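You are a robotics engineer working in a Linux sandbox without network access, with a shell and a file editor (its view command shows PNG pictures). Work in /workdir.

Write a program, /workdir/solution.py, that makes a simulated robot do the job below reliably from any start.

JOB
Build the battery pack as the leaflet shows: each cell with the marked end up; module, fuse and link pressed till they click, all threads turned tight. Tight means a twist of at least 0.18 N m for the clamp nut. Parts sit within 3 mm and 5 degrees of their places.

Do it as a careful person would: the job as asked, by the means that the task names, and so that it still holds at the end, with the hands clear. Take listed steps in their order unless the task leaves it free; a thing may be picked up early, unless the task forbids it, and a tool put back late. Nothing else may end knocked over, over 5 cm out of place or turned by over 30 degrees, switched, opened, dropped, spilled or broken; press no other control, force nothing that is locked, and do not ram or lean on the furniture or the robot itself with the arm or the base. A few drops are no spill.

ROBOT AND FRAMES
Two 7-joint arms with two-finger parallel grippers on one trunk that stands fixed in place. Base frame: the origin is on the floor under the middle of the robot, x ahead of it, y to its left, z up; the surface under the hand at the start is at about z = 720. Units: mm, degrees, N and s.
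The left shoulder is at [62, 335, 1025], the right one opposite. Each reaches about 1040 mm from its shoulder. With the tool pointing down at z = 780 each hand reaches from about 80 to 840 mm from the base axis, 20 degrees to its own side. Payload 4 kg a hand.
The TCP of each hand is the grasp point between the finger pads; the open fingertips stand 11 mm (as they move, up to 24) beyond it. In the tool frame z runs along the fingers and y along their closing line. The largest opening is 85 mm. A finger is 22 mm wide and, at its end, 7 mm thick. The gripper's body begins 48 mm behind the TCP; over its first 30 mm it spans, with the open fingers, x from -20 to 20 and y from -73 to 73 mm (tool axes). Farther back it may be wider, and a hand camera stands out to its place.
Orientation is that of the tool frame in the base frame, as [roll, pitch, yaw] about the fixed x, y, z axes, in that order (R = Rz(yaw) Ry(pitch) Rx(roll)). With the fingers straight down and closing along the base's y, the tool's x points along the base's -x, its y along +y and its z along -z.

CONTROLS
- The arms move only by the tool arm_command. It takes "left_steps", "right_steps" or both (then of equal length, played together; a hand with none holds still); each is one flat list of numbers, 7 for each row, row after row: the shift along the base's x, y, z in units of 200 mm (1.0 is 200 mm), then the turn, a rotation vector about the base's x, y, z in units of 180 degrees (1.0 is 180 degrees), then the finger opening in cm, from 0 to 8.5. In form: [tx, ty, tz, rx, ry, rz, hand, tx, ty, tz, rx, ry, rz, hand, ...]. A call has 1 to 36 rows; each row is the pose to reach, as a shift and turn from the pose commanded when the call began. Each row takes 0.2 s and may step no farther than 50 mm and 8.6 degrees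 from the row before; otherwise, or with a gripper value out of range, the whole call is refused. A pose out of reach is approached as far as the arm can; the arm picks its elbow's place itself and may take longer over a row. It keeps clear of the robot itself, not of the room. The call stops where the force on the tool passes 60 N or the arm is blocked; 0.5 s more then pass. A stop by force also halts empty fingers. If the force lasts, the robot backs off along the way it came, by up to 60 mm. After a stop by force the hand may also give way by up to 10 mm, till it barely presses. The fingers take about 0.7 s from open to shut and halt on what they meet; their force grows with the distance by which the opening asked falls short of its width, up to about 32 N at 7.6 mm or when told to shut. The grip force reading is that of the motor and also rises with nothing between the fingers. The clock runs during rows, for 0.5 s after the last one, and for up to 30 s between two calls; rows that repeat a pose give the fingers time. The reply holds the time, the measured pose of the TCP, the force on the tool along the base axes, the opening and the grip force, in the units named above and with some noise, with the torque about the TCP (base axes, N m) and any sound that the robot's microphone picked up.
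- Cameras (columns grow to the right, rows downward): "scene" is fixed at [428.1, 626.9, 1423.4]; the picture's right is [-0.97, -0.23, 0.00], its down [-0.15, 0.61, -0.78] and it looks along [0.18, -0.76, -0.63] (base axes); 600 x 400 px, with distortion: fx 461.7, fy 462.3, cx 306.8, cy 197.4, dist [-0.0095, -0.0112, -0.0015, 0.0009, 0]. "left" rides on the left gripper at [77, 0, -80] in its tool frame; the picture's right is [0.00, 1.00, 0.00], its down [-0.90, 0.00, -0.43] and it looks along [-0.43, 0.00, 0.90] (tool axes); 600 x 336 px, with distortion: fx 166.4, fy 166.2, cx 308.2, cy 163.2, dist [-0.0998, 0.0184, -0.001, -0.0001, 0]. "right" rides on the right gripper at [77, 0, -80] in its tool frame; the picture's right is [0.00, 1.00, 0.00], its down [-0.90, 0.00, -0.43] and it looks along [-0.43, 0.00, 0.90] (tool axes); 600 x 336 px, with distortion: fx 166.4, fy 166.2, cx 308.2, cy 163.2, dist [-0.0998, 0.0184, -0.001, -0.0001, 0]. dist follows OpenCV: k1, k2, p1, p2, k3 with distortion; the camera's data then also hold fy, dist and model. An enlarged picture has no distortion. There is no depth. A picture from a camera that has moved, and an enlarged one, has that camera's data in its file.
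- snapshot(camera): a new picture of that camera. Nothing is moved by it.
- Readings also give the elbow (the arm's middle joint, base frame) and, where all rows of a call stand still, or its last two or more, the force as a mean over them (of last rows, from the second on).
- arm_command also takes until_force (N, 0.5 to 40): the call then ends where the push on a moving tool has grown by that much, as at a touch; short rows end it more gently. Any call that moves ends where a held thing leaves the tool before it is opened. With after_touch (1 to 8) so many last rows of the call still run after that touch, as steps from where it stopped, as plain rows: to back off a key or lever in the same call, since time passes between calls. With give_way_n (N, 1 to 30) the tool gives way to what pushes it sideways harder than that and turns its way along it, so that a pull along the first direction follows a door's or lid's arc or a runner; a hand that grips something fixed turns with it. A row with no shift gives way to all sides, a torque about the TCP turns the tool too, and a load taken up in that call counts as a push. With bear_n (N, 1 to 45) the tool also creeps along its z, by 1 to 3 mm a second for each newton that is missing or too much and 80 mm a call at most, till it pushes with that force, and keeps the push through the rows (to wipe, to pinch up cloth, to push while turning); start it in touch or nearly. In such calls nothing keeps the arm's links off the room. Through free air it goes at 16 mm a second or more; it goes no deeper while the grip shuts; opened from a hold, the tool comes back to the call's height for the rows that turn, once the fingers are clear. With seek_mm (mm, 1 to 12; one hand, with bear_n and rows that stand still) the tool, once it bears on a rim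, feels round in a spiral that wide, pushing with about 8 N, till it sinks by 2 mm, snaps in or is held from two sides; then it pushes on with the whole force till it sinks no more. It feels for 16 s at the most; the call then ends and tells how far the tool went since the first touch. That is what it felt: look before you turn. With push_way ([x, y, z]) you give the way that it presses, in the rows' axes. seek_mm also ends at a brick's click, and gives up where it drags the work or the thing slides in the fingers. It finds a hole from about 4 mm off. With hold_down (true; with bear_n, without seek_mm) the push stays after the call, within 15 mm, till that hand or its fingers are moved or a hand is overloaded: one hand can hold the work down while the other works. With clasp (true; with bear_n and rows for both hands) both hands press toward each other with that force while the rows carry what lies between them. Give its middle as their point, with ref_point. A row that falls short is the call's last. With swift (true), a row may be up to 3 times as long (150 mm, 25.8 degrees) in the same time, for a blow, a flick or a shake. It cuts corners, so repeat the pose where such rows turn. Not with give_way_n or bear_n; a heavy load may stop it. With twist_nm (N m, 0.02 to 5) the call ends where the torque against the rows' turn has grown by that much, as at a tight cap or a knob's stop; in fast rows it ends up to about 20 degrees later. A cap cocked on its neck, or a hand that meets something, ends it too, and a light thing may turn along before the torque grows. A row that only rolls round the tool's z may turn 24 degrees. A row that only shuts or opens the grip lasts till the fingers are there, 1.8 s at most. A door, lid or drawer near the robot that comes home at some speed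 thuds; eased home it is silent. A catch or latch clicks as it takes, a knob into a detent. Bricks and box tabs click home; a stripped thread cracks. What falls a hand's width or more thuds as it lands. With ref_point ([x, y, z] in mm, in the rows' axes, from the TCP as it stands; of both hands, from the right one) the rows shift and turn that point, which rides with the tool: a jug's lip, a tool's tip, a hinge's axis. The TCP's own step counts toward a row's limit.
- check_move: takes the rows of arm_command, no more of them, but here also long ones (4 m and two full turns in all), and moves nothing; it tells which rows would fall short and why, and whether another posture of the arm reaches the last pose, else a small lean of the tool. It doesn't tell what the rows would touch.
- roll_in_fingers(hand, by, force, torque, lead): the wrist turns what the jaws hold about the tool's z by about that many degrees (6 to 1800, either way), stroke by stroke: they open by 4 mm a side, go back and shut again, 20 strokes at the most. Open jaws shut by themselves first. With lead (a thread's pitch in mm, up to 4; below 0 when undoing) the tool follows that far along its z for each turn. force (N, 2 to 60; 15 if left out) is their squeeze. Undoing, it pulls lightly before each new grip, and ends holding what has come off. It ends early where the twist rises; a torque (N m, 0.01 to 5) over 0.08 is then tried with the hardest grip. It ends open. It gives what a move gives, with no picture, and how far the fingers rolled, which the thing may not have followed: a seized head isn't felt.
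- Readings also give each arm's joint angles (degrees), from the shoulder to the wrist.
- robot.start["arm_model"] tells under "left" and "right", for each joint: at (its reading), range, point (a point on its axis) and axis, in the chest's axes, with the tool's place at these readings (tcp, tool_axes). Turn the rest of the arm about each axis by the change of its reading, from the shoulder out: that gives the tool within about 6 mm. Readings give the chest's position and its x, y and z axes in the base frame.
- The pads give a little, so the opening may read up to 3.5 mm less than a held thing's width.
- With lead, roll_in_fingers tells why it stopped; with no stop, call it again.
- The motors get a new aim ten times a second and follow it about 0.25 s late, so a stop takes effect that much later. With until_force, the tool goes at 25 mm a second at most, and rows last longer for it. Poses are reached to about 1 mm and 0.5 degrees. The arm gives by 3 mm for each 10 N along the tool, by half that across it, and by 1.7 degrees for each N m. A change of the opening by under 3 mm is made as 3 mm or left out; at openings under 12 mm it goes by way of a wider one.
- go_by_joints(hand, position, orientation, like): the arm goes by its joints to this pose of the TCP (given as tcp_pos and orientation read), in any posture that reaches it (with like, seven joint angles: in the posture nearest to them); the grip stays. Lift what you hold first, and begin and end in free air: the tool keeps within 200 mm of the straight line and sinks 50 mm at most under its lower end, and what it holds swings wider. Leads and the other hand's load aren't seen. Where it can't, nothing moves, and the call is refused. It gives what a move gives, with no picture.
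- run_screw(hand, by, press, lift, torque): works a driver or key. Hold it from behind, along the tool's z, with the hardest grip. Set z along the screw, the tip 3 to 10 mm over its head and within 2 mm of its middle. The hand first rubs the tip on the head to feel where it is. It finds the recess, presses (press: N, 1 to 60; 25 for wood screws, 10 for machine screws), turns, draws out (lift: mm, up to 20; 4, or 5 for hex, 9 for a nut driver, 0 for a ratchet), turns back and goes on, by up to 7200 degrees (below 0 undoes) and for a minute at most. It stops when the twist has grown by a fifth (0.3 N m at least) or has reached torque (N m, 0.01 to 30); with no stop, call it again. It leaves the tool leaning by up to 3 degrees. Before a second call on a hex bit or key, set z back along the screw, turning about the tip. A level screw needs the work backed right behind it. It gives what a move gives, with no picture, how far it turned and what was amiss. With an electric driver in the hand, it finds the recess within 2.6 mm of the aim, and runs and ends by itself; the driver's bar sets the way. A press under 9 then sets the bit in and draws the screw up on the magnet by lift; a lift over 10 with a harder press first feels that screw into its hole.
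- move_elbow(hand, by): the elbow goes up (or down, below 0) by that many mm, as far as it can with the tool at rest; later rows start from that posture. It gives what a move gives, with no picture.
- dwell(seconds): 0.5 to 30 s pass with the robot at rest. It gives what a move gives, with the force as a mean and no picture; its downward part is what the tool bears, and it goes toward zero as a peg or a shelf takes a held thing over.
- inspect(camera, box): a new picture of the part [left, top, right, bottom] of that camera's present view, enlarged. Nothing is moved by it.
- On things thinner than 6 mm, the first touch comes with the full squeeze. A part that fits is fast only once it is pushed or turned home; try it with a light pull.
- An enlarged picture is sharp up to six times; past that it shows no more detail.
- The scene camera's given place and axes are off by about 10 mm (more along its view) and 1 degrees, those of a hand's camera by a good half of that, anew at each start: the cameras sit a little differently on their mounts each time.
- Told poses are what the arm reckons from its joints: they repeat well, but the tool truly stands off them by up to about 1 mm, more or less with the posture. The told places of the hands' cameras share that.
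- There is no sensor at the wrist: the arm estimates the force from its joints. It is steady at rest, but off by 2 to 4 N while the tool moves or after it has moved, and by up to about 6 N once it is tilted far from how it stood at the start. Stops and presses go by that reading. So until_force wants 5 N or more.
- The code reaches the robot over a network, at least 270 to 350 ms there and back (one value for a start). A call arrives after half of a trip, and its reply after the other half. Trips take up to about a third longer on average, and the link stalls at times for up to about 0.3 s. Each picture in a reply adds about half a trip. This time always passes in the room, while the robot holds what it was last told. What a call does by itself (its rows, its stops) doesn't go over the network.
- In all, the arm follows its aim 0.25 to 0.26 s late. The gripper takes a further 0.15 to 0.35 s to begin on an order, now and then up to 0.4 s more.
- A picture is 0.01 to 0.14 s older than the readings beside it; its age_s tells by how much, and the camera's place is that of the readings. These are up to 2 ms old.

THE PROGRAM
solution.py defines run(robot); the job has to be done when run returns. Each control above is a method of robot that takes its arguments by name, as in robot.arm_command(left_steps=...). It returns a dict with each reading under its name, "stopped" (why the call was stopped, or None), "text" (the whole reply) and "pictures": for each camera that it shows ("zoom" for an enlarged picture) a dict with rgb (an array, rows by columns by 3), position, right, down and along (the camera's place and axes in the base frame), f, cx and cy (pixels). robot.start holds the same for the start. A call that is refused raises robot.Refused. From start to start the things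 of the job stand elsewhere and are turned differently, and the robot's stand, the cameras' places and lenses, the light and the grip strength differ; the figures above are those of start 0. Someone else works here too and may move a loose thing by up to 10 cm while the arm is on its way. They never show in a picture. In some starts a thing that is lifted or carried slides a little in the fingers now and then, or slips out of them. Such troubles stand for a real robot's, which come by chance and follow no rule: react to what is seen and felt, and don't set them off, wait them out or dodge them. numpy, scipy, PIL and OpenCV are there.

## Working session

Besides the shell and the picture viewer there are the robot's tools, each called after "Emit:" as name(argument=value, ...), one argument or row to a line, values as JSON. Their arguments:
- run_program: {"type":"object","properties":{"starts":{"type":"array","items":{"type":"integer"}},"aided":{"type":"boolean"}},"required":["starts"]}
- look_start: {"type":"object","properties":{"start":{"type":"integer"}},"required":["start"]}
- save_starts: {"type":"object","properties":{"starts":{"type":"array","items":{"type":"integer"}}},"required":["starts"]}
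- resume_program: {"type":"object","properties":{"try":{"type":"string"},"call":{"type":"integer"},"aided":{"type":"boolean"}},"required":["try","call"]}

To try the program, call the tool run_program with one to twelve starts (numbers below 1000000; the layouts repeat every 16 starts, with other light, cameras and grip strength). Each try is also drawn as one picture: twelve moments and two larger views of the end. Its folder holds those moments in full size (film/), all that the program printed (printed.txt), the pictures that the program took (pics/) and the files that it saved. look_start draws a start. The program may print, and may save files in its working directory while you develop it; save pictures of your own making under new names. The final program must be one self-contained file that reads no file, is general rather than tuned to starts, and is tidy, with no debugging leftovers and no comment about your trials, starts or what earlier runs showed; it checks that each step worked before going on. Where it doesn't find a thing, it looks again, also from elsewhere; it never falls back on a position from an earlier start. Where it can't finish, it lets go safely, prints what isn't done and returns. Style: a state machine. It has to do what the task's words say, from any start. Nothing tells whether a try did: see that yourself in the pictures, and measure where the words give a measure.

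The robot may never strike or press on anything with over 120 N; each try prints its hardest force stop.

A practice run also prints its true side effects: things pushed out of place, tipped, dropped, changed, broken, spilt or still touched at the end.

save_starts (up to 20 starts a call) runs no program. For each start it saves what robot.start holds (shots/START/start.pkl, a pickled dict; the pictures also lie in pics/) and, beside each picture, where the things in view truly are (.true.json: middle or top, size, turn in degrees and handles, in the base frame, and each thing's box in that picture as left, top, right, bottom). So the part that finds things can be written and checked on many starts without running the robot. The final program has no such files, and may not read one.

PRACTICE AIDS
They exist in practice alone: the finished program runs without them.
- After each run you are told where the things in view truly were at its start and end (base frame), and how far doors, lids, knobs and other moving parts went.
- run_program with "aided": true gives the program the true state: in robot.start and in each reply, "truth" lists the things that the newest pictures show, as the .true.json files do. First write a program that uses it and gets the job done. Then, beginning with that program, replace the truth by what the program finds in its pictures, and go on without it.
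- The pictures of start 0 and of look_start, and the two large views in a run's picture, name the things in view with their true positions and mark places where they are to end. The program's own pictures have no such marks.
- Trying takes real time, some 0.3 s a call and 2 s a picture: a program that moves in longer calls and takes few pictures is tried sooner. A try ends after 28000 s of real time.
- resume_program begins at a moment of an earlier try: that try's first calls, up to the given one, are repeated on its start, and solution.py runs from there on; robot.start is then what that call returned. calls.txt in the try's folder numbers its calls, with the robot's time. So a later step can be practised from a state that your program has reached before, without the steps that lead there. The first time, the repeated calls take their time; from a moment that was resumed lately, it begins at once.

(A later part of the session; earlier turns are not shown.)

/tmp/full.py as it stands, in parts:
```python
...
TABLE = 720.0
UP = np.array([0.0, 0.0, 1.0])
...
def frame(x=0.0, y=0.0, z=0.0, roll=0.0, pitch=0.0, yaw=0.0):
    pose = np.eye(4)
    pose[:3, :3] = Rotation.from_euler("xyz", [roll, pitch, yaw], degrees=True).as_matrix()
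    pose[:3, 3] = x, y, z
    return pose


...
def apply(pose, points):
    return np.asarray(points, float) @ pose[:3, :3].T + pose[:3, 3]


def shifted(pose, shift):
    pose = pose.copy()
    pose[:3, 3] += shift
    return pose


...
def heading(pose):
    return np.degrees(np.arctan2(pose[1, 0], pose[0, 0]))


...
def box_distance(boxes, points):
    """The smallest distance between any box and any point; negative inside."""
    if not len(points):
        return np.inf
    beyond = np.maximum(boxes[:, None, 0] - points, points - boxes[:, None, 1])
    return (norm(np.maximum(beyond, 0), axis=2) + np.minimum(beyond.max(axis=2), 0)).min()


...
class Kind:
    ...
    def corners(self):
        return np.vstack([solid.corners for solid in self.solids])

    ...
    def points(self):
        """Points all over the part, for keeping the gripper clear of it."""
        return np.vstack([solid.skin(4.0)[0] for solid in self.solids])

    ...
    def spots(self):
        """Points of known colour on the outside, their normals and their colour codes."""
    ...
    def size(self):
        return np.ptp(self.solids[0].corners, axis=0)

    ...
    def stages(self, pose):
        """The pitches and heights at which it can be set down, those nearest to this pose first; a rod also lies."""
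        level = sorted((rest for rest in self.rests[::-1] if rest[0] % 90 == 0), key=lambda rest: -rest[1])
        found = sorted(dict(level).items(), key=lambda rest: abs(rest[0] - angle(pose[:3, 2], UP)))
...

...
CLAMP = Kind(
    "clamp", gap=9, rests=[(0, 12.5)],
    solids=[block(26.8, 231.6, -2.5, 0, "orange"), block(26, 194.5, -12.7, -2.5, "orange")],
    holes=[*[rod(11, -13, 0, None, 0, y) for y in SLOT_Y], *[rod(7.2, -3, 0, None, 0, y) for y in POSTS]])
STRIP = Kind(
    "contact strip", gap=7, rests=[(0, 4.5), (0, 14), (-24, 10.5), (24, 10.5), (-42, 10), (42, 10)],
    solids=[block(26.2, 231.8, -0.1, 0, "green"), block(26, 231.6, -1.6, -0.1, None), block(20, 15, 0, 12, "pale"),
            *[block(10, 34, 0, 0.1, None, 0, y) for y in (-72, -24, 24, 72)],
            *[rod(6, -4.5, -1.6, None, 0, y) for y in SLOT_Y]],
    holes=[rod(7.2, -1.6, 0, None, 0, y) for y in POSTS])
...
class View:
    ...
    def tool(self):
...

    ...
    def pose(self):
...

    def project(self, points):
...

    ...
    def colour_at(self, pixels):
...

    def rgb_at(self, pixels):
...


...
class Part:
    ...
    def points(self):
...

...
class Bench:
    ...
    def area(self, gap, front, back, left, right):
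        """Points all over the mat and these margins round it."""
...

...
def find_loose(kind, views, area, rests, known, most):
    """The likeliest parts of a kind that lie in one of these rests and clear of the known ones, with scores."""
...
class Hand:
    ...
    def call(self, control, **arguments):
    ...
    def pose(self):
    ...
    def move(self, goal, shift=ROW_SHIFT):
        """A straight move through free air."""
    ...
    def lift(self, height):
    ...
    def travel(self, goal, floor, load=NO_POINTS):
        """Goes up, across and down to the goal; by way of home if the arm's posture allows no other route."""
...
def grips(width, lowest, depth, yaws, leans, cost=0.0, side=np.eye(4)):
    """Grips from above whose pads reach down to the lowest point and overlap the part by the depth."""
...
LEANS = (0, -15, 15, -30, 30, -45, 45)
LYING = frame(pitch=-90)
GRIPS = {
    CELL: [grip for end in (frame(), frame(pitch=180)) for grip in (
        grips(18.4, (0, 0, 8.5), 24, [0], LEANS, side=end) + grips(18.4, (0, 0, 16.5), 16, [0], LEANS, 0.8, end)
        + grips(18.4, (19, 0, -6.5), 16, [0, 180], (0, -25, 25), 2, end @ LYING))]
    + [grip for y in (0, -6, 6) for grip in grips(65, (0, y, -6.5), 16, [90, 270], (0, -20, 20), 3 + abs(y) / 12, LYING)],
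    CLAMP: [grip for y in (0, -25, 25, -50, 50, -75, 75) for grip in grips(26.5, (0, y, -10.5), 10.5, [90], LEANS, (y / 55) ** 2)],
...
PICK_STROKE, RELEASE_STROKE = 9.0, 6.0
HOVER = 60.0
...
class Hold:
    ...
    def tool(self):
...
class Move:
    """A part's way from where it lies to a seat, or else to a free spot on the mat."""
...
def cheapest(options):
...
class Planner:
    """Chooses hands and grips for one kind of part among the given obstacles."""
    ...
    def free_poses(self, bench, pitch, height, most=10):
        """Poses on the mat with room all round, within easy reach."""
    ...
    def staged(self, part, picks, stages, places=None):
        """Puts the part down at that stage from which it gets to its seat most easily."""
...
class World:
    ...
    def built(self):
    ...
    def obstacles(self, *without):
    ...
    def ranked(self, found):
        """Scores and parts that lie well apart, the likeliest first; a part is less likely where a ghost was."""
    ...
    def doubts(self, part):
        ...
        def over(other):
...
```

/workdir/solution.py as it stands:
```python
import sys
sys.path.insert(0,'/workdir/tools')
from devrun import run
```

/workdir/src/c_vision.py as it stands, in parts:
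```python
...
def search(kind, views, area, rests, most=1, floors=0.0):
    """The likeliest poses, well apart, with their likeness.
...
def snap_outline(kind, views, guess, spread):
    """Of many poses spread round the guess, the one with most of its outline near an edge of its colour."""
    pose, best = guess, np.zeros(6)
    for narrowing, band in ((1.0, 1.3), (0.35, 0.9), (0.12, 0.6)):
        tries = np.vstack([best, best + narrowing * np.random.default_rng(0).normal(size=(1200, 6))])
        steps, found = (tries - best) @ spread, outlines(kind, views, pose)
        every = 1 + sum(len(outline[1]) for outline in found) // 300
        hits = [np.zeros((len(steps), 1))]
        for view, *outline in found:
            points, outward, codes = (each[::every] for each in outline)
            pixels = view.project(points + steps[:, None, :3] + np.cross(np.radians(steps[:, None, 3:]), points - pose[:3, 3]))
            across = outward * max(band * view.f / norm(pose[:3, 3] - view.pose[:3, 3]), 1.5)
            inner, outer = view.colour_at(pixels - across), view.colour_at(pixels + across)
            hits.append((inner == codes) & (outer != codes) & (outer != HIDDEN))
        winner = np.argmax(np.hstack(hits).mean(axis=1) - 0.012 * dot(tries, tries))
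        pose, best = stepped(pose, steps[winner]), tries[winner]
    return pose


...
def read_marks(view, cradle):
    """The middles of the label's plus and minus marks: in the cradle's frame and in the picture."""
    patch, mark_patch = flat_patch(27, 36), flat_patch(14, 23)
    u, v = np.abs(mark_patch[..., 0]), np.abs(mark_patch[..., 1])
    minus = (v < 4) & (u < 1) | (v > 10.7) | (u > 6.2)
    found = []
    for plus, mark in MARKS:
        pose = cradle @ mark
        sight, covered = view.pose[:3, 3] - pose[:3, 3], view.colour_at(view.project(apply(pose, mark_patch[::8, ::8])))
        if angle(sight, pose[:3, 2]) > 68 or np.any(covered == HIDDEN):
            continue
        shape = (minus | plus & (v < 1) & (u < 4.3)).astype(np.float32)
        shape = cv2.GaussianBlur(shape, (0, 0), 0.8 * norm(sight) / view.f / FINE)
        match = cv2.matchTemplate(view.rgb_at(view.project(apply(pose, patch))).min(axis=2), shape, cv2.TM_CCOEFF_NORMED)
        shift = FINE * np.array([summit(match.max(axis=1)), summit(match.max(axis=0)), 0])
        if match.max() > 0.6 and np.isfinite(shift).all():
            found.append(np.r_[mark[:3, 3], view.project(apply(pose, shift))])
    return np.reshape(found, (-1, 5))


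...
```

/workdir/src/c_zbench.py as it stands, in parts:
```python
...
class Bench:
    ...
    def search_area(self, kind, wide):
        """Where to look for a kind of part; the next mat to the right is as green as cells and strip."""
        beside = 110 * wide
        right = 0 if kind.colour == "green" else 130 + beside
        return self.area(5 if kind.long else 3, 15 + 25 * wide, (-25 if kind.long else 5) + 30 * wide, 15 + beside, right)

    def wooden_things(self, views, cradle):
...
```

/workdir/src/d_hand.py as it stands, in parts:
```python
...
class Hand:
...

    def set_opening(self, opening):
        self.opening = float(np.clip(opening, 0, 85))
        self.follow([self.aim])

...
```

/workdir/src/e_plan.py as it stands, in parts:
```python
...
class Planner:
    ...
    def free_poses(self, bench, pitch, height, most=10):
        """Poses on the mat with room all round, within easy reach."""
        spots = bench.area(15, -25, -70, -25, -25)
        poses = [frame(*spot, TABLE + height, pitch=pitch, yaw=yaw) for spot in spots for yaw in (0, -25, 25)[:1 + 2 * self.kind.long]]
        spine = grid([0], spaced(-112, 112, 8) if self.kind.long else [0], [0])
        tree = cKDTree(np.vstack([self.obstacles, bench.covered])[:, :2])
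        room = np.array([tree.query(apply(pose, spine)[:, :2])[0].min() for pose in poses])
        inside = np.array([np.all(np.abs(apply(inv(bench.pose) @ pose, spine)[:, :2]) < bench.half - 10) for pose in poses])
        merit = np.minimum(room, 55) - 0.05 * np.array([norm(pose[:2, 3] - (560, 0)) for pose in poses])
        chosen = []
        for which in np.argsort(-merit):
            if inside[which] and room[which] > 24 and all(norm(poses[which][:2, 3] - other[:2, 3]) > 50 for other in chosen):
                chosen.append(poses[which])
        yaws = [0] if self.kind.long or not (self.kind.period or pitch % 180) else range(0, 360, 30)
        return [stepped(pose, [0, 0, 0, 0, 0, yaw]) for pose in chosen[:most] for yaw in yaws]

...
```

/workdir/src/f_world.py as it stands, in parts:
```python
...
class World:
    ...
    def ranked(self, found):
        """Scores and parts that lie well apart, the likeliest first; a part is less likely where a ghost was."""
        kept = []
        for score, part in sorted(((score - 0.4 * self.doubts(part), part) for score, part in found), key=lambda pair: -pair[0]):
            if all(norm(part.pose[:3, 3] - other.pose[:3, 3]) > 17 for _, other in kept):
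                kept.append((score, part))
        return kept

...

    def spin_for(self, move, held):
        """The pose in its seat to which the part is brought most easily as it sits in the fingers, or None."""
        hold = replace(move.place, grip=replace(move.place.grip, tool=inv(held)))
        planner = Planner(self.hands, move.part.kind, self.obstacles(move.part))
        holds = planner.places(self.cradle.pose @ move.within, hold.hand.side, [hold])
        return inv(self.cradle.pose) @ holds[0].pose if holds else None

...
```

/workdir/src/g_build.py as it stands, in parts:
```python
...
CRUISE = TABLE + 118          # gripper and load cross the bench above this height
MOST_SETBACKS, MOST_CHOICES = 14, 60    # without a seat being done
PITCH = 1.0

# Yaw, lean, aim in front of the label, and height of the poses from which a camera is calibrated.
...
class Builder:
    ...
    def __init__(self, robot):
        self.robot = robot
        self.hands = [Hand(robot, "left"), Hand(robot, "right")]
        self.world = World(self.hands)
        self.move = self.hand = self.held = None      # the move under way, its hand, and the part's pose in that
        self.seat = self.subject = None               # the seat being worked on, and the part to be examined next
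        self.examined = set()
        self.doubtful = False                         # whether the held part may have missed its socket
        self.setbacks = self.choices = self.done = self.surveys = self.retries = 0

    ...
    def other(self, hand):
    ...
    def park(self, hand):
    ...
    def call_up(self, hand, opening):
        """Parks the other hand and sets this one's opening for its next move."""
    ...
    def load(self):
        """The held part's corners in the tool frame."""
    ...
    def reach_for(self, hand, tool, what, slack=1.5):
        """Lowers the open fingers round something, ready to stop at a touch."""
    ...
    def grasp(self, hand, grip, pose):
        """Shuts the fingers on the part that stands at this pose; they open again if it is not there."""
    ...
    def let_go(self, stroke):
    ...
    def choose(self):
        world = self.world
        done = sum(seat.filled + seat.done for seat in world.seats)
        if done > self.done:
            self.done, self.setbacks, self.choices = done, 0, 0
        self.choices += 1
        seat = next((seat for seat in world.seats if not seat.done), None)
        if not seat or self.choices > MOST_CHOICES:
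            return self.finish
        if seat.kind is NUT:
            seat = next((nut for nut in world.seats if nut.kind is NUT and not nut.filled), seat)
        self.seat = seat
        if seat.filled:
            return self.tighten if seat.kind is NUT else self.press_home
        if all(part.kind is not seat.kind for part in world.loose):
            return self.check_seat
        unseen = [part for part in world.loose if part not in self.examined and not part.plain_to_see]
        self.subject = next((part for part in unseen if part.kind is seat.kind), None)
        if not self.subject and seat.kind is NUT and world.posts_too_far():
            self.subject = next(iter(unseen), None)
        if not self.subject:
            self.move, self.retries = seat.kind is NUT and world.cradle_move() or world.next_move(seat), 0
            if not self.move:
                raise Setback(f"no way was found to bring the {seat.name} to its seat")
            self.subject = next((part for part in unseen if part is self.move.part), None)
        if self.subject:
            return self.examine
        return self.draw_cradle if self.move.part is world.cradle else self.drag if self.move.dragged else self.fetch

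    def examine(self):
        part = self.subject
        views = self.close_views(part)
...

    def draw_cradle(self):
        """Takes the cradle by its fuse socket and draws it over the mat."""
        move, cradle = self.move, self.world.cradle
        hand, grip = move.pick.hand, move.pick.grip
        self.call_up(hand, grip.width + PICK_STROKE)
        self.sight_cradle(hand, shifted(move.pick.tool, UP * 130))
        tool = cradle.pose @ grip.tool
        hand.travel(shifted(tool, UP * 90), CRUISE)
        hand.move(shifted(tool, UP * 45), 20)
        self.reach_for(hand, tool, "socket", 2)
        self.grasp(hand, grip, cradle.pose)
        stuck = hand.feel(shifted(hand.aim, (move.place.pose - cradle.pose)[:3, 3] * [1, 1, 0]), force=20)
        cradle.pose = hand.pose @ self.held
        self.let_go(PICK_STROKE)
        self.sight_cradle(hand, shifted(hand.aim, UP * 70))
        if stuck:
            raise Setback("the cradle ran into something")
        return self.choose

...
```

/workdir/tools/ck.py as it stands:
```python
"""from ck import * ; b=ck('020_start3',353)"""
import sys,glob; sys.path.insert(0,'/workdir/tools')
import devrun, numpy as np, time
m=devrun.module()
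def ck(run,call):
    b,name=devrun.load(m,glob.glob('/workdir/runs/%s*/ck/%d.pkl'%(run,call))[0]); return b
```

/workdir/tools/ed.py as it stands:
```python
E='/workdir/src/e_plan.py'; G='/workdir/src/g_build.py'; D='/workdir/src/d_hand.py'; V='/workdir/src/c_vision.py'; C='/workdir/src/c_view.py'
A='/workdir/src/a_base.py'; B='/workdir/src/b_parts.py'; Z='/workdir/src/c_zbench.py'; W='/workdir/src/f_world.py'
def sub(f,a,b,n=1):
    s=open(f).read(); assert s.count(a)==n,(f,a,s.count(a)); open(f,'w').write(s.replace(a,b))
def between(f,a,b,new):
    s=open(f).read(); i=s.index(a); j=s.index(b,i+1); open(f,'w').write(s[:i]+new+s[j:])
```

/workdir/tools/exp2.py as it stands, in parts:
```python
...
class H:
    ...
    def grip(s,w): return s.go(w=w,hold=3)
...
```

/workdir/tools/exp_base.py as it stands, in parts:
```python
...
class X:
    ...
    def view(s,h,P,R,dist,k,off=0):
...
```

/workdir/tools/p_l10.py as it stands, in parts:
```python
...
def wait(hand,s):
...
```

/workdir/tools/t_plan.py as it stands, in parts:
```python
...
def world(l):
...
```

```bash
cd /workdir
python3 - <<'E'
import json,glob,numpy as np
for s in range(16):
    fs=glob.glob(f'/workdir/shots/{s}/*/*scene*.true.json')+glob.glob(f'/workdir/shots/{s}/*scene*.true.json')
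    d=json.load(open(fs[0])); d=d if isinstance(d,list) else d['things']
    try: c,t=[next(x for x in d if x['name']==n) for n in('cell clamp','contact strip')]
    except StopIteration: print(s,'hidden'); continue
    a=np.radians(c['yaw']-90); v=np.subtract(t['centre'],c['centre'])
    print(s,'across %.0f along %.0f dz %.0f'%(v[0]*np.cos(a)+v[1]*np.sin(a),-v[0]*np.sin(a)+v[1]*np.cos(a),v[2]),'yaw',(t['yaw']-c['yaw']+90)%180-90,'tilt',t['tilt'])
E
PYTHONPATH=tools python3 - <<'E'
from ed import *
sub(D,'''    def set_opening(self, opening):''','''    def wait(self, seconds):
        self.reply = self.call("dwell", seconds=seconds)

    def set_opening(self, opening):''')
sub(W,'''    def spin_for(self''','''    def prying(self, strip, clamp):
        """How to free a strip that lies nearly square on the clamp, where its studs can be caught; or None.

        Squeezed edge to edge at their narrow end, the two open like scissors; squeezed at the wide end after that,
        they lever the last stud out. Returns the holds that squeeze and that keep the strip from springing off,
        and how far that end has to give.
        """
        (slope, across), (cosine, along), (_, rise) = (inv(clamp.pose) @ strip.pose)[:3, [1, 3]]
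        slope /= cosine
        if not (5 < abs(across) < 20 and abs(along) < 30 and abs(slope) < 0.14 and 0 < rise < 7):
            return None
        opened = abs(slope) > 0.056
        end = np.sign(slope * across) * (1 if opened else -1)
        y = end * (CLAMP.size[1] / 2 + min(end * along, 0) + (-10 if opened else 3))
        offset = across + slope * (y - along)
        spot = clamp.pose @ frame(offset / 2, y, 0, yaw=90 - 90 * end - np.degrees(slope) / 2)
        middle = max(strip.pose @ STRIP.spins, key=lambda pose: pose[:3, 1] @ spot[:3, 1])
        squeezer, holder = self.hands[::1 if spot[1, 1] > 0 else -1]
        planner = Planner(self.hands, STRIP, self.obstacles(strip, clamp))
        squeeze = planner.hold(squeezer, grips(26.5 + abs(offset), (0, 0, 3), 11, [-90], [15])[0],
                               frame(*spot[:2, 3], TABLE, yaw=heading(spot))[None], 2 * PICK_STROKE)
        hold = planner.hold(holder, grips(20, (0, 0, 2), 10, [90], [15])[0], middle[None], PICK_STROKE)
        return squeeze and hold and (squeeze, hold, 6 if opened else 2.5)

    def spin_for(self''')
sub(G,'''        if self.subject:
            return self.examine
        return self.draw_cradle if self.move.part is world.cradle else self.drag if self.move.dragged else self.fetch
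''','''        if self.subject:
            return self.examine
        if self.move.part.kind is STRIP and self.pries < MOST_PRIES:
            return self.pry
        return self.draw_cradle if self.move.part is world.cradle else self.drag if self.move.dragged else self.fetch
''')
sub(G,'''    def draw_cradle(self):''','''    def pry(self):
        """Squeezes the strip off the clamp if it may be caught there; such a joint gives way only slowly."""
        strip, clamps = self.move.part, [part for part in self.world.loose if part.kind is CLAMP]
        plan = clamps and self.world.prying(strip, clamps[0])
        if not plan:
            return self.drag if self.move.dragged else self.fetch
        if clamps[0] not in self.examined:
            self.subject = clamps[0]
            return self.examine
        squeeze, hold, give = plan
        squeezer, holder = squeeze.hand, hold.hand
        self.move, self.pries = Move(strip, hold, hold, 0), self.pries + 1
        self.examined -= {strip, clamps[0]}
        self.call_up(squeezer, squeeze.grip.width + 2 * PICK_STROKE)
        holder.opening = hold.grip.width + PICK_STROKE
        for each in (squeeze, hold):
            each.hand.travel(shifted(each.tool, UP * HOVER), CRUISE)
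            self.reach_for(each.hand, each.tool, "strip")
        self.grasp(holder, hold.grip, hold.pose)
        squeezer.set_opening(squeeze.grip.width - 13)
        first = squeezer.width if squeezer.width > squeeze.grip.width - 5 else squeeze.grip.width
        for _ in range(50):
            if squeezer.width > first - give:
                squeezer.wait(4)
        freed = squeezer.width < first - 6
        squeezer.set_opening(squeeze.grip.width + 2 * PICK_STROKE)
        squeezer.lift(HOVER)
        self.park(squeezer)
        if freed:
            return self.recover
        self.let_go(PICK_STROKE)
        return self.choose

    def draw_cradle(self):''')
sub(G,'''MOST_SETBACKS, MOST_CHOICES = 14, 60    # without a seat being done
''','''MOST_SETBACKS, MOST_CHOICES = 14, 60    # without a seat being done
MOST_PRIES = 6
''')
sub(G,'''self.surveys = self.retries = 0''','''self.surveys = self.retries = self.pries = 0''')
E
tools/build.sh; cat > /tmp/t2.py <<'E'
from sv import *
import glob,os
for r in ('053_start554','053_start650'):
    c=sorted(int(os.path.basename(f)[:-4]) for f in glob.glob(f'/workdir/runs/{r}/ck/*.pkl'))[0]
    b=ck(r,c); b=b[0] if isinstance(b,tuple) else b; w=b.world
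    s,c=[next(p for p in w.loose if p.kind is k) for k in (m.STRIP,m.CLAMP)]
    print((m.inv(c.pose)@s.pose)[:3,3],m.heading(m.inv(c.pose)@s.pose))
    for turn in (0,-3):
        s.pose=s.pose@m.frame(y=70*np.sign(s.pose[1,1]))@m.frame(yaw=turn)@m.frame(y=-70*np.sign(s.pose[1,1]))
        p=w.prying(s,c)
        print(p and [(h.hand.name,h.tool[:3,3].round(1),h.tool[:3,2].round(2),h.tool[:3,0].round(2),round(h.grip.width,1),round(h.cost,2)) for h in p[:2]],p and p[2])
E
tools/py /tmp/t2.py
```

```text
0 across 42 along -20 dz 7 yaw 0.0 tilt 42
1 across 43 along -64 dz 12 yaw 15.0 tilt 1
2 across 104 along -3 dz 12 yaw 9.0 tilt 0
3 across 71 along -46 dz 12 yaw -13.0 tilt 0
4 across 59 along 1 dz 12 yaw -22.0 tilt 1
5 across 41 along 5 dz 12 yaw -11.0 tilt 1
6 across 66 along -13 dz 8 yaw -26.0 tilt 5
7 across 89 along -64 dz 13 yaw 17.0 tilt 14
8 across 91 along 195 dz 2 yaw 9.0 tilt 0
9 across 94 along 57 dz 11 yaw 10.0 tilt 6
10 across -11 along -8 dz 12 yaw -2.0 tilt 2
11 across 45 along -29 dz 8 yaw -4.0 tilt 24
12 across 69 along -19 dz 12 yaw -8.0 tilt 0
13 across 61 along -247 dz 2 yaw -13.0 tilt 0
14 across 90 along 41 dz 12 yaw 5.0 tilt 0
15 across 32 along 76 dz 10 yaw 22.0 tilt 15
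undefined set()
unused []
self attrs unknown {'__dict__'}
2249 lines; over 120: 18
[11.23  7.87  1.43] -1.6431473372849161
[('left', array([643.7, 112.7, 748.3]), array([-0.04, -0.26, -0.97]), array([ 0.15,  0.95, -0.26]), np.float64(34.3), np.float64(0.05)), ('right', array([616.9, -11.1, 762.3]), array([ 0.09,  0.25, -0.96]), array([-0.15, -0.95, -0.26]), 20, np.float64(0.02))] 2.5
[('right', array([ 604. , -107.3,  746.2]), array([ 0.05,  0.25, -0.97]), array([-0.18, -0.95, -0.26]), np.float64(49.3), np.float64(0.04)), ('left', array([614.9,  -2.8, 762.2]), array([-0.01, -0.26, -0.97]), array([ 0.23,  0.94, -0.25]), 20, np.float64(0.07))] 6
[11.28  7.9   1.45] -1.6473878869115997
[('left', array([643.6, 114.5, 748.3]), array([-0.04, -0.26, -0.97]), array([ 0.15,  0.95, -0.26]), np.float64(34.4), np.float64(0.05)), ('right', array([617.9,  -9.4, 762.3]), array([ 0.04,  0.26, -0.97]), array([-0.17, -0.95, -0.26]), 20, np.float64(0.03))] 2.5
[('right', array([ 603.5, -105.5,  746.1]), array([ 0.05,  0.25, -0.97]), array([-0.18, -0.95, -0.26]), np.float64(49.4), np.float64(0.04)), ('left', array([615.9,  -1.2, 762.3]), array([-0.06, -0.25, -0.97]), array([ 0.22,  0.94, -0.26]), 20, np.float64(0.09))] 6
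```

```bash
cd /workdir; PYTHONPATH=tools python3 - <<'E'
from ed import *
between(G,'''        first = squeezer.width if''','''        squeezer.set_opening(squeeze.grip.width + 2 * PICK_STROKE)''','''        widths = [squeeze.grip.width - 2, squeezer.width]
        while widths[-1] > max(widths) - give and len(widths) < 45:
            squeezer.wait(4)
            widths.append(squeezer.width)
''')
sub(G,'''        if freed:
            return self.recover''','''        if widths[-1] < max(widths) - 4.5:
            return self.recover''')
sub(W,'6 if opened else 2.5','4.5 if opened else 2.5')
# long lines
sub(V,'''            pixels = view.project(points + steps[:, None, :3] + np.cross(np.radians(steps[:, None, 3:]), points - pose[:3, 3]))
''','''            swings = np.cross(np.radians(steps[:, None, 3:]), points - pose[:3, 3])
            pixels = view.project(points + steps[:, None, :3] + swings)
''')
sub(V,'''        sight, covered = view.pose[:3, 3] - pose[:3, 3], view.colour_at(view.project(apply(pose, mark_patch[::8, ::8])))
''','''        sight = view.pose[:3, 3] - pose[:3, 3]
        covered = view.colour_at(view.project(apply(pose, mark_patch[::8, ::8])))
''') if False else None
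E
for f in src/*.py; do awk -v f=$f 'length>120{print f": "FNR": "$0}' $f; done
```

```text
src/c_vision.py: 277:         match = cv2.matchTemplate(view.rgb_at(view.project(apply(pose, patch))).min(axis=2), shape, cv2.TM_CCOEFF_NORMED)
src/c_zbench.py: 63:         return self.area(5 if kind.long else 3, 15 + 25 * wide, (-25 if kind.long else 5) + 30 * wide, 15 + beside, right)
src/e_plan.py: 68:     + [grip for y in (0, -6, 6) for grip in grips(65, (0, y, -6.5), 16, [90, 270], (0, -20, 20), 3 + abs(y) / 12, LYING)],
src/e_plan.py: 69:     CLAMP: [grip for y in (0, -25, 25, -50, 50, -75, 75) for grip in grips(26.5, (0, y, -10.5), 10.5, [90], LEANS, (y / 55) ** 2)],
src/e_plan.py: 129:         near = self.obstacles[np.all((self.obstacles > corners.min(axis=0) - 6) & (self.obstacles < corners.max(axis=0) + 6), axis=1)]
src/e_plan.py: 133:             room = min(room, box_distance(boxes, points[np.all(np.abs(points - (25, 0, -140)) < (85, 82, 175), axis=1)]))
src/e_plan.py: 154:         pairs = [(hold.hand, hold.grip) for hold in like] if like is not None else itertools.product(self.hands, GRIPS[self.kind])
src/e_plan.py: 173:         return cheapest(Move(part, pick, place, pick.cost + place.cost + pick.grip.cost) for pick in picks for place in places
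src/e_plan.py: 190:         poses = [frame(*spot, TABLE + height, pitch=pitch, yaw=yaw) for spot in spots for yaw in (0, -25, 25)[:1 + 2 * self.kind.long]]
src/e_plan.py: 194:         inside = np.array([np.all(np.abs(apply(inv(bench.pose) @ pose, spine)[:, :2]) < bench.half - 10) for pose in poses])
src/e_plan.py: 198:             if inside[which] and room[which] > 24 and all(norm(poses[which][:2, 3] - other[:2, 3]) > 50 for other in chosen):
src/f_world.py: 42:                 found[kind] = self.ranked(found[kind] + find_loose(kind, views, area, kind.falls, self.built() + sure, count + 3))
src/f_world.py: 49:         for score, part in sorted(((score - 0.4 * self.doubts(part), part) for score, part in found), key=lambda pair: -pair[0]):
src/f_world.py: 64:         return [other for other in self.loose if other is not part and other.pose[2, 3] > part.pose[2, 3] - 3 and over(other) > 3]
src/f_world.py: 102:         moves = (planner.staged(part, picks, spots.free_poses(self.bench, *rest)) for rest in part.kind.stages(part.pose))
src/g_build.py: 39:                 state = self.recover if self.setbacks <= MOST_SETBACKS else None if state == self.finish else self.finish
src/g_build.py: 246:                 return rolled, float(slipped_at[1]) > 0.8 * torque if slipped_at else "torque asked for" in hand.reply["text"]
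```

```bash
cd /workdir; PYTHONPATH=tools python3 - <<'E'
from ed import *
sub(V,'''        match = cv2.matchTemplate(view.rgb_at(view.project(apply(pose, patch))).min(axis=2), shape, cv2.TM_CCOEFF_NORMED)
''','''        whiteness = view.rgb_at(view.project(apply(pose, patch))).min(axis=2)
        match = cv2.matchTemplate(whiteness, shape, cv2.TM_CCOEFF_NORMED)
''')
sub(Z,'''        beside = 110 * wide
        right = 0 if kind.colour == "green" else 130 + beside
        return self.area(5 if kind.long else 3, 15 + 25 * wide, (-25 if kind.long else 5) + 30 * wide, 15 + beside, right)
''','''        back = (-25 if kind.long else 5) + 30 * wide
        right = 0 if kind.colour == "green" else 130 + 110 * wide
        return self.area(5 if kind.long else 3, 15 + 25 * wide, back, 15 + 110 * wide, right)
''')
sub(E,'''    + [grip for y in (0, -6, 6) for grip in grips(65, (0, y, -6.5), 16, [90, 270], (0, -20, 20), 3 + abs(y) / 12, LYING)],
    CLAMP: [grip for y in (0, -25, 25, -50, 50, -75, 75) for grip in grips(26.5, (0, y, -10.5), 10.5, [90], LEANS, (y / 55) ** 2)],
''','''    + [grip for y in (0, -6, 6)
       for grip in grips(65, (0, y, -6.5), 16, [90, 270], (0, -20, 20), 3 + abs(y) / 12, LYING)],
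    CLAMP: [grip for y in (0, -25, 25, -50, 50, -75, 75)
            for grip in grips(26.5, (0, y, -10.5), 10.5, [90], LEANS, (y / 55) ** 2)],
''')
sub(E,'''        near = self.obstacles[np.all((self.obstacles > corners.min(axis=0) - 6) & (self.obstacles < corners.max(axis=0) + 6), axis=1)]
''','''        low, high = corners.min(axis=0) - 6, corners.max(axis=0) + 6
        near = self.obstacles[np.all((self.obstacles > low) & (self.obstacles < high), axis=1)]
''')
sub(E,'''            room = min(room, box_distance(boxes, points[np.all(np.abs(points - (25, 0, -140)) < (85, 82, 175), axis=1)]))
''','''            points = points[np.all(np.abs(points - (25, 0, -140)) < (85, 82, 175), axis=1)]
            room = min(room, box_distance(boxes, points))
''')
sub(E,'''        pairs = [(hold.hand, hold.grip) for hold in like] if like is not None else itertools.product(self.hands, GRIPS[self.kind])
''','''        every = itertools.product(self.hands, GRIPS[self.kind])
        pairs = every if like is None else [(hold.hand, hold.grip) for hold in like]
''')
sub(E,'''        return cheapest(Move(part, pick, place, pick.cost + place.cost + pick.grip.cost) for pick in picks for place in places
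                        if pick.hand is place.hand and pick.grip is place.grip)
''','''        return cheapest(Move(part, pick, place, pick.cost + place.cost + pick.grip.cost)
                        for pick in picks for place in places if pick.hand is place.hand and pick.grip is place.grip)
''')
sub(E,'''        spots = bench.area(15, -25, -70, -25, -25)
        poses = [frame(*spot, TABLE + height, pitch=pitch, yaw=yaw) for spot in spots for yaw in (0, -25, 25)[:1 + 2 * self.kind.long]]
''','''        poses = [frame(*spot, TABLE + height, pitch=pitch, yaw=yaw)
                 for spot in bench.area(15, -25, -70, -25, -25) for yaw in ((0, -25, 25) if self.kind.long else [0])]
''')
sub(E,'''        inside = np.array([np.all(np.abs(apply(inv(bench.pose) @ pose, spine)[:, :2]) < bench.half - 10) for pose in poses])
''','''        inside = [np.all(np.abs(apply(inv(bench.pose) @ pose, spine)[:, :2]) < bench.half - 10) for pose in poses]
''')
sub(E,'''            if inside[which] and room[which] > 24 and all(norm(poses[which][:2, 3] - other[:2, 3]) > 50 for other in chosen):
''','''            apart = all(norm(poses[which][:2, 3] - other[:2, 3]) > 50 for other in chosen)
            if inside[which] and room[which] > 24 and apart:
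''')
sub(W,'''                found[kind] = self.ranked(found[kind] + find_loose(kind, views, area, kind.falls, self.built() + sure, count + 3))
''','''                fallen = find_loose(kind, views, area, kind.falls, self.built() + sure, count + 3)
                found[kind] = self.ranked(found[kind] + fallen)
''')
sub(W,'''        kept = []
        for score, part in sorted(((score - 0.4 * self.doubts(part), part) for score, part in found), key=lambda pair: -pair[0]):
''','''        found, kept = [(score - 0.4 * self.doubts(part), part) for score, part in found], []
        for score, part in sorted(found, key=lambda pair: -pair[0]):
''')
sub(W,'''        return [other for other in self.loose if other is not part and other.pose[2, 3] > part.pose[2, 3] - 3 and over(other) > 3]
''','''        return [other for other in self.loose
                if other is not part and other.pose[2, 3] > part.pose[2, 3] - 3 and over(other) > 3]
''')
sub(W,'''        moves = (planner.staged(part, picks, spots.free_poses(self.bench, *rest)) for rest in part.kind.stages(part.pose))
''','''        stages = (spots.free_poses(self.bench, *rest) for rest in part.kind.stages(part.pose))
        moves = (planner.staged(part, picks, poses) for poses in stages)
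''')
sub(G,'''                state = self.recover if self.setbacks <= MOST_SETBACKS else None if state == self.finish else self.finish
''','''                if state == self.finish:
                    break
                state = self.recover if self.setbacks <= MOST_SETBACKS else self.finish
''')
sub(G,'''                slipped_at = re.search(r"slip, at about ([\\d.]+) N m", hand.reply["text"])
                return rolled, float(slipped_at[1]) > 0.8 * torque if slipped_at else "torque asked for" in hand.reply["text"]
''','''                text = hand.reply["text"]
                slipped_at = re.search(r"slip, at about ([\\d.]+) N m", text)
                return rolled, float(slipped_at[1]) > 0.8 * torque if slipped_at else "torque asked for" in text
''')
E
tools/build.sh; tools/py /tmp/t2.py | cut -c1-100; tools/opt.sh setbacks 8 until 3600; cat tools/opt.json; cp -r src bak/src_ctx15b
```

```text
undefined set()
unused []
self attrs unknown {'__dict__'}
2262 lines; over 120: 0
[11.23  7.87  1.43] -1.6431473372849161
[('left', array([643.7, 112.7, 748.3]), array([-0.04, -0.26, -0.97]), array([ 0.15,  0.95, -0.26]), 
[('right', array([ 604. , -107.3,  746.2]), array([ 0.05,  0.25, -0.97]), array([-0.18, -0.95, -0.26
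[11.28  7.9   1.45] -1.6473878869115997
[('left', array([643.6, 114.5, 748.3]), array([-0.04, -0.26, -0.97]), array([ 0.15,  0.95, -0.26]), 
[('right', array([ 603.5, -105.5,  746.1]), array([ 0.05,  0.25, -0.97]), array([-0.18, -0.95, -0.26
{"until": 3600, "setbacks": 8, "states": ["unfold", "survey", "choose", "examine", "fetch", "hand_over", "set_down", "drag", "pry", "draw_cradle", "insert", "work_in", "screw_on", "tighten", "press", "release", "check_seat", "press_home", "recover", "finish"]}
```

```bash
cd /workdir && cat opt.json && ls runs | tail -5 && ls && tools/build.sh && wc -l /tmp/full.py && cat solution.py | head -30
```

```text
cat: opt.json: No such file or directory
```

```bash
cd /workdir && ls; cat tools/opt.sh; ls runs | tail -5; tools/build.sh && wc -l /tmp/full.py && cat solution.py | head -30
```

```text
bak
pics
runs
shots
solution.py
src
start0
tools
v
#!/bin/bash
# usage: opt.sh [stop N] [resume RUN CALL]; also installs the dev solution.py
python3 - "$@" <<'P'
import sys,json,re
a=sys.argv[1:]; o={}
if 'stop' in a: o['stop']=int(a[a.index('stop')+1])
if 'until' in a: o['until']=int(a[a.index('until')+1])
if 'patch' in a: o['patch']=a[a.index('patch')+1]
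if 'setbacks' in a: o['setbacks']=int(a[a.index('setbacks')+1])
if 'as' in a: o['as']=a[a.index('as')+1]
if 'resume' in a: o['resume']=a[a.index('resume')+1]; o['call']=int(a[a.index('resume')+2])
s=open('/workdir/src/g_build.py').read(); o['states']=re.findall(r'    def (\w+)\(self\)',s[s.index('# -- states'):])
json.dump(o,open('/workdir/tools/opt.json','w'))
open('/workdir/solution.py','w').write("import sys\nsys.path.insert(0,'/workdir/tools')\nfrom devrun import run\n")
P
053_start666
053_start682
053_start698
053_start714
053_start730
undefined set()
unused []
self attrs unknown {'__dict__'}
2262 lines; over 120: 0
2261 /tmp/full.py
import sys
sys.path.insert(0,'/workdir/tools')
from devrun import run
```

```bash
cd /workdir && cat tools/opt.json; echo; cat tools/devrun.py
```

```text
{"until": 3600, "setbacks": 8, "states": ["unfold", "survey", "choose", "examine", "fetch", "hand_over", "set_down", "drag", "pry", "draw_cradle", "insert", "work_in", "screw_on", "tighten", "press", "release", "check_seat", "press_home", "recover", "finish"]}
"""Dev harness: logs calls, views and fits; checkpoints the Builder at each state; resumes."""
import sys,os,pickle,types,time,re,json,traceback
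sys.path.insert(0,'/workdir/tools')
from dev import source
import numpy as np
np.set_printoptions(precision=2,suppress=True,linewidth=200)
def module(text=None):
    m=types.ModuleType('cur'); sys.modules['cur']=m; text=text or source(); exec(compile(text,'cur.py','exec'),m.__dict__); return m
def shared(m):
    d={('kind',k.name):k for k in m.GRIPS}
    d.update({('grip',k.name,i):g for k in m.GRIPS for i,g in enumerate(m.GRIPS[k])}); return d
def dump(m,obj,path,robot=None):
    ids={id(v):k for k,v in shared(m).items()}
    if robot is not None: ids[id(robot)]=('robot',)
    class P(pickle.Pickler):
        def persistent_id(s,o): return ids.get(id(o))
    with open(path,'wb') as f: P(f,4).dump(obj)
def load(m,path,robot=None):
    m.Camera.offset=np.eye(4); m.Bench.covered=m.NO_POINTS
    d=shared(m); d[('robot',)]=robot
    class U(pickle.Unpickler):
        def persistent_load(s,k): return d.get(tuple(k))
    return U(open(path,'rb')).load()
class Proxy:
    def __init__(s,r,log,n=0): s.r,s.log,s.n=r,log,n; s.start=r.start; s.Refused=r.Refused; s.truth=r.start.get('truth'); s.t=0
    def note(s,h,rep): return ''
    def __getattr__(s,name):
        def call(**k):
            s.n+=1
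            try: rep=getattr(s.r,name)(**k)
            except s.r.Refused as e: s.log('  #%d %s REFUSED %s'%(s.n,name,e)); raise
            s.t=rep.get('time_s',s.t)
            if rep.get('truth'): s.truth=rep['truth']
            if name in('inspect','check_move'):
                if 'fall short' in rep['text']: s.log('  #%d check: %s'%(s.n,rep['text'][:200].replace('\n',' ')))
                return rep
            h=k.get('hand') or ('left' if 'left_steps' in k else 'right')
            o={a:b for a,b in k.items() if not a.endswith('steps') and a not in('hand','like','orientation','push_way')}
            if 'bear_n' in o and len(k.get(h+'_steps',[]))==19*7: o={'rock':8}
            extra=[l for l in rep['text'].split('\n') if not re.match(r'(time_s|left_|right_|chest)',l) and l.strip() and 'joints allow' not in l]
            s.log('  #%d t%.0f %s %s%s p%s w%.1f F%s %s %s'%(s.n,s.t,h[0],'' if name=='arm_command' else name,o or '',np.array(rep[h+'_tcp_pos']),rep[h+'_width'],np.array(rep[h+'_force']).round().astype(int),s.note(h,rep),' | '.join(extra)[:400]))
            if name=='roll_in_fingers' or 'heard' in rep['text'] or 'leaves' in rep['text'] or 'left the' in rep['text']:
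                s.n+=1; T=s.r.snapshot(camera='scene').get('truth') or []
                s.log('    tq',rep[h+'_wrist_torque'],[(t['name'].split()[-1],[int(c) for c in t['centre']],t['tilt'] if t['name']!='pack cradle' else t['yaw']) for t in T if (t['name']!='pack cell' and t['centre'][2]>738) or (t['name']=='pack cell' and t['tilt'] not in (0,180,1,179))])
            rep.pop('pictures',None); return rep
        return call
def run(robot):
    text=source(); open('cur.py','w').write(text); m=module(text); F=open('log.txt','w')
    def log(*a): print(*a,file=F,flush=True)
    opt=json.load(open('/workdir/tools/opt.json')); os.makedirs('ck',exist_ok=True); os.makedirs('fits',exist_ok=True)
    px=Proxy(robot,log,opt.get('call',0))
    if opt.get('resume'):
        b,name=load(m,'/workdir/runs/%s/ck/%d.pkl'%(opt['resume'],opt['call']),px)
        name=opt.get('as',name)
        for old,new in zip(b.world.seats,m.leaflet()):
            if not(old.filled and old.kind is m.NUT): old.pose=new.pose
            old.rim,old.side,old.mouth=new.rim,new.side,new.mouth; old.__dict__.setdefault('fast',False); old.__dict__.setdefault('run_down',0.0)
        st=px.start; px.start=pickle.load(open('/workdir/shots/3/start.pkl','rb')); fresh=m.Builder(px); px.start=st
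        for h_ in b.hands:
            if 'label_height' in h_.__dict__:
                h_.camera.rise=732-h_.__dict__.pop('label_height'); h_.aim[2,3]+=h_.camera.rise; h_.calibrated=True
        for o_,n_ in [(b,fresh),(b.world,fresh.world)]+list(zip(b.hands,fresh.hands)):
            for k_,v_ in n_.__dict__.items(): o_.__dict__.setdefault(k_,v_)
        w_=b.world.bench; w_.wood=w_.wood[m.cKDTree(b.world.cradle.points[:,:2]).query(w_.wood[:,:2])[0]>4]
    else: b,name=m.Builder(px),'unfold'
    m.LOG,m.PX=log,px
    def truth(*names):
        px.n+=1; T=robot.snapshot(camera='scene').get('truth') or []
        log('    TRUTH',[(t['name'].split()[-1],t['centre'],t['yaw'],t['tilt']) for t in T if t['name'].split()[-1] in names])
    m.TRUTH=truth
    if opt.get('patch'): exec(open('/workdir/tools/'+opt['patch']).read(),m.__dict__)
    def note(h,rep):
        hand=b.hands[h=='right']; pose=hand.camera.true_tool(m.frame(*rep[h+'_tcp_pos'],*rep[h+'_orientation'])); mv=b.move
        f=sys._getframe(); out=''; st=None
        while f:
            if f.f_code.co_name=='follow' and 'part' in f.f_locals: out+='e%s'%np.array2string(m.step_between(f.f_locals['part'][-1],pose)[:3],precision=1)
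            if f.f_code.co_name in('insert','work_in','press','press_home','release') and 'hand' in f.f_locals: st=f
            f=f.f_back
        if st and st.f_code.co_name=='press_home' and 'hold' in st.f_locals: out+=' over %.1f'%(pose[2,3]-st.f_locals['hold'].tool[2,3])
        elif st and mv.seat and hand is b.hand and b.held is not None:
            d=m.step_between(mv.within,m.inv(b.world.cradle.pose)@pose@b.held)
            if d[2]<40: out+=' S%s%.1fdeg,y%.1f'%(np.array2string(d[:3],precision=1),np.linalg.norm(d[3:5]),d[5])
        return out
    px.note=note
    def wrapfit(fn):
        f=getattr(m,fn)
        def g(kind,views,guess,play,*a,**k):
            r=f(kind,views,guess,play,*a,**k)
            if len(views)<=3 and not(fn=='fit_outline' and sys._getframe(1).f_code.co_name=='fit_part'):
                g.n+=1; tag='%d_%s%d'%(px.n,fn[4],g.n); who=sys._getframe(1).f_code.co_name
                ax=a[0] if a and fn=='fit_outline' else np.eye(3); st=m.step_between(guess,r[0]); st=np.r_[st[:3]@ax,st[3:]@ax]
                c=m.apply(r[0],(kind.corners.min(0)+kind.corners.max(0))/2); tr=[t for t in px.truth or [] if t['name'].endswith(kind.name.split()[-1])]
                t=min(tr,key=lambda t:np.linalg.norm(t['centre']-c)) if tr else None
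                log('  fit',tag,who,kind.name,'step',st,np.array(r[1:]),'err %s tilt %.1f/%s'%(c-t['centre'],m.angle(r[0][:3,2],m.UP),t['tilt']) if t else '')
                for v in views: v.__dict__.pop('colours',None) if False else None
                dump(m,dict(kind=kind,views=[{k_:x for k_,x in v.__dict__.items() if k_!='colours'} for v in views],guess=guess,play=play,a=a,k=k,r=r,truth=t,who=who),'fits/%s.pkl'%tag)
            return r
        g.n=0; setattr(m,fn,g)
    wrapfit('fit_outline'); wrapfit('fit_part')
    sl=m.sight_label
    def sight(view,near):
        r=sl(view,near); log('  label',None if r is None else (len(r[1]),m.step_between(near,r[0])[[0,1,2,5]]))
        if r is None or len(r[1])<7: dump(m,dict(view={k_:x for k_,x in view.__dict__.items() if k_!='colours'},near=near),'fits/%d_label.pkl'%px.n)
        return r
    m.sight_label=sight
    def desc(h): return '%s%+d/%d:%.1f'%(h.hand.name[0],h.grip.lean,(m.swing_and_twist(h.tool)[1]+180)%360-180,h.cost)
    def hook(state):
        nm=state.__name__; mv=b.move
        log('%s #%d t%.0f'%(nm.upper(),px.n,px.t),*(['%s>%s'%(mv.part.kind.name,mv.seat.name if mv.seat else mv.place.pose[:2,3]),mv.part.pose[:3,3],desc(mv.pick),desc(mv.place)] if nm in('fetch','draw_cradle') else []))
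        if nm in('choose','insert','hand_over','carry','peel','recover','tighten','press','press_home','screw_on') and not os.path.exists('ck/%d.pkl'%px.n): dump(m,(b,nm),'ck/%d.pkl'%px.n,px)
        if b.setbacks>opt.get('setbacks',6) or px.t>opt.get('until',3900): return False
        if nm=='choose' and sum(s.filled for s in b.world.seats)>=opt.get('stop',99): return False
        return True
    def pr(*a):
        log('PRINT',*a); print(*a); e=sys.exc_info()[1]
        if isinstance(e,(ValueError,IndexError)): log(traceback.format_exc()); b.setbacks=99
        if e: log('  truth',[(t['name'].split()[-1],[int(c) for c in t['centre']],t['tilt']) for t in px.truth or []])
    m.print=pr
    states=[n for n in vars(m.Builder) if n in m.STATES] if hasattr(m,'STATES') else opt['states']
    for n in states:
        def mk(f):
            def w(self):
                if sys._getframe(1).f_code.co_name=='run' and not hook(f): return None
                return f(self)
            w.__name__=f.__name__; return w
        setattr(m.Builder,n,mk(getattr(m.Builder,n)))
    if name!='unfold':
        uf=m.Builder.unfold
        def first(self): m.Builder.unfold=uf; return getattr(self,name)
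        m.Builder.unfold=first
    try: b.run()
    except Exception: log(traceback.format_exc()); print(traceback.format_exc()[-600:])
    log('END t%.0f'%px.t,[s.name for s in b.world.seats if not s.filled])
```

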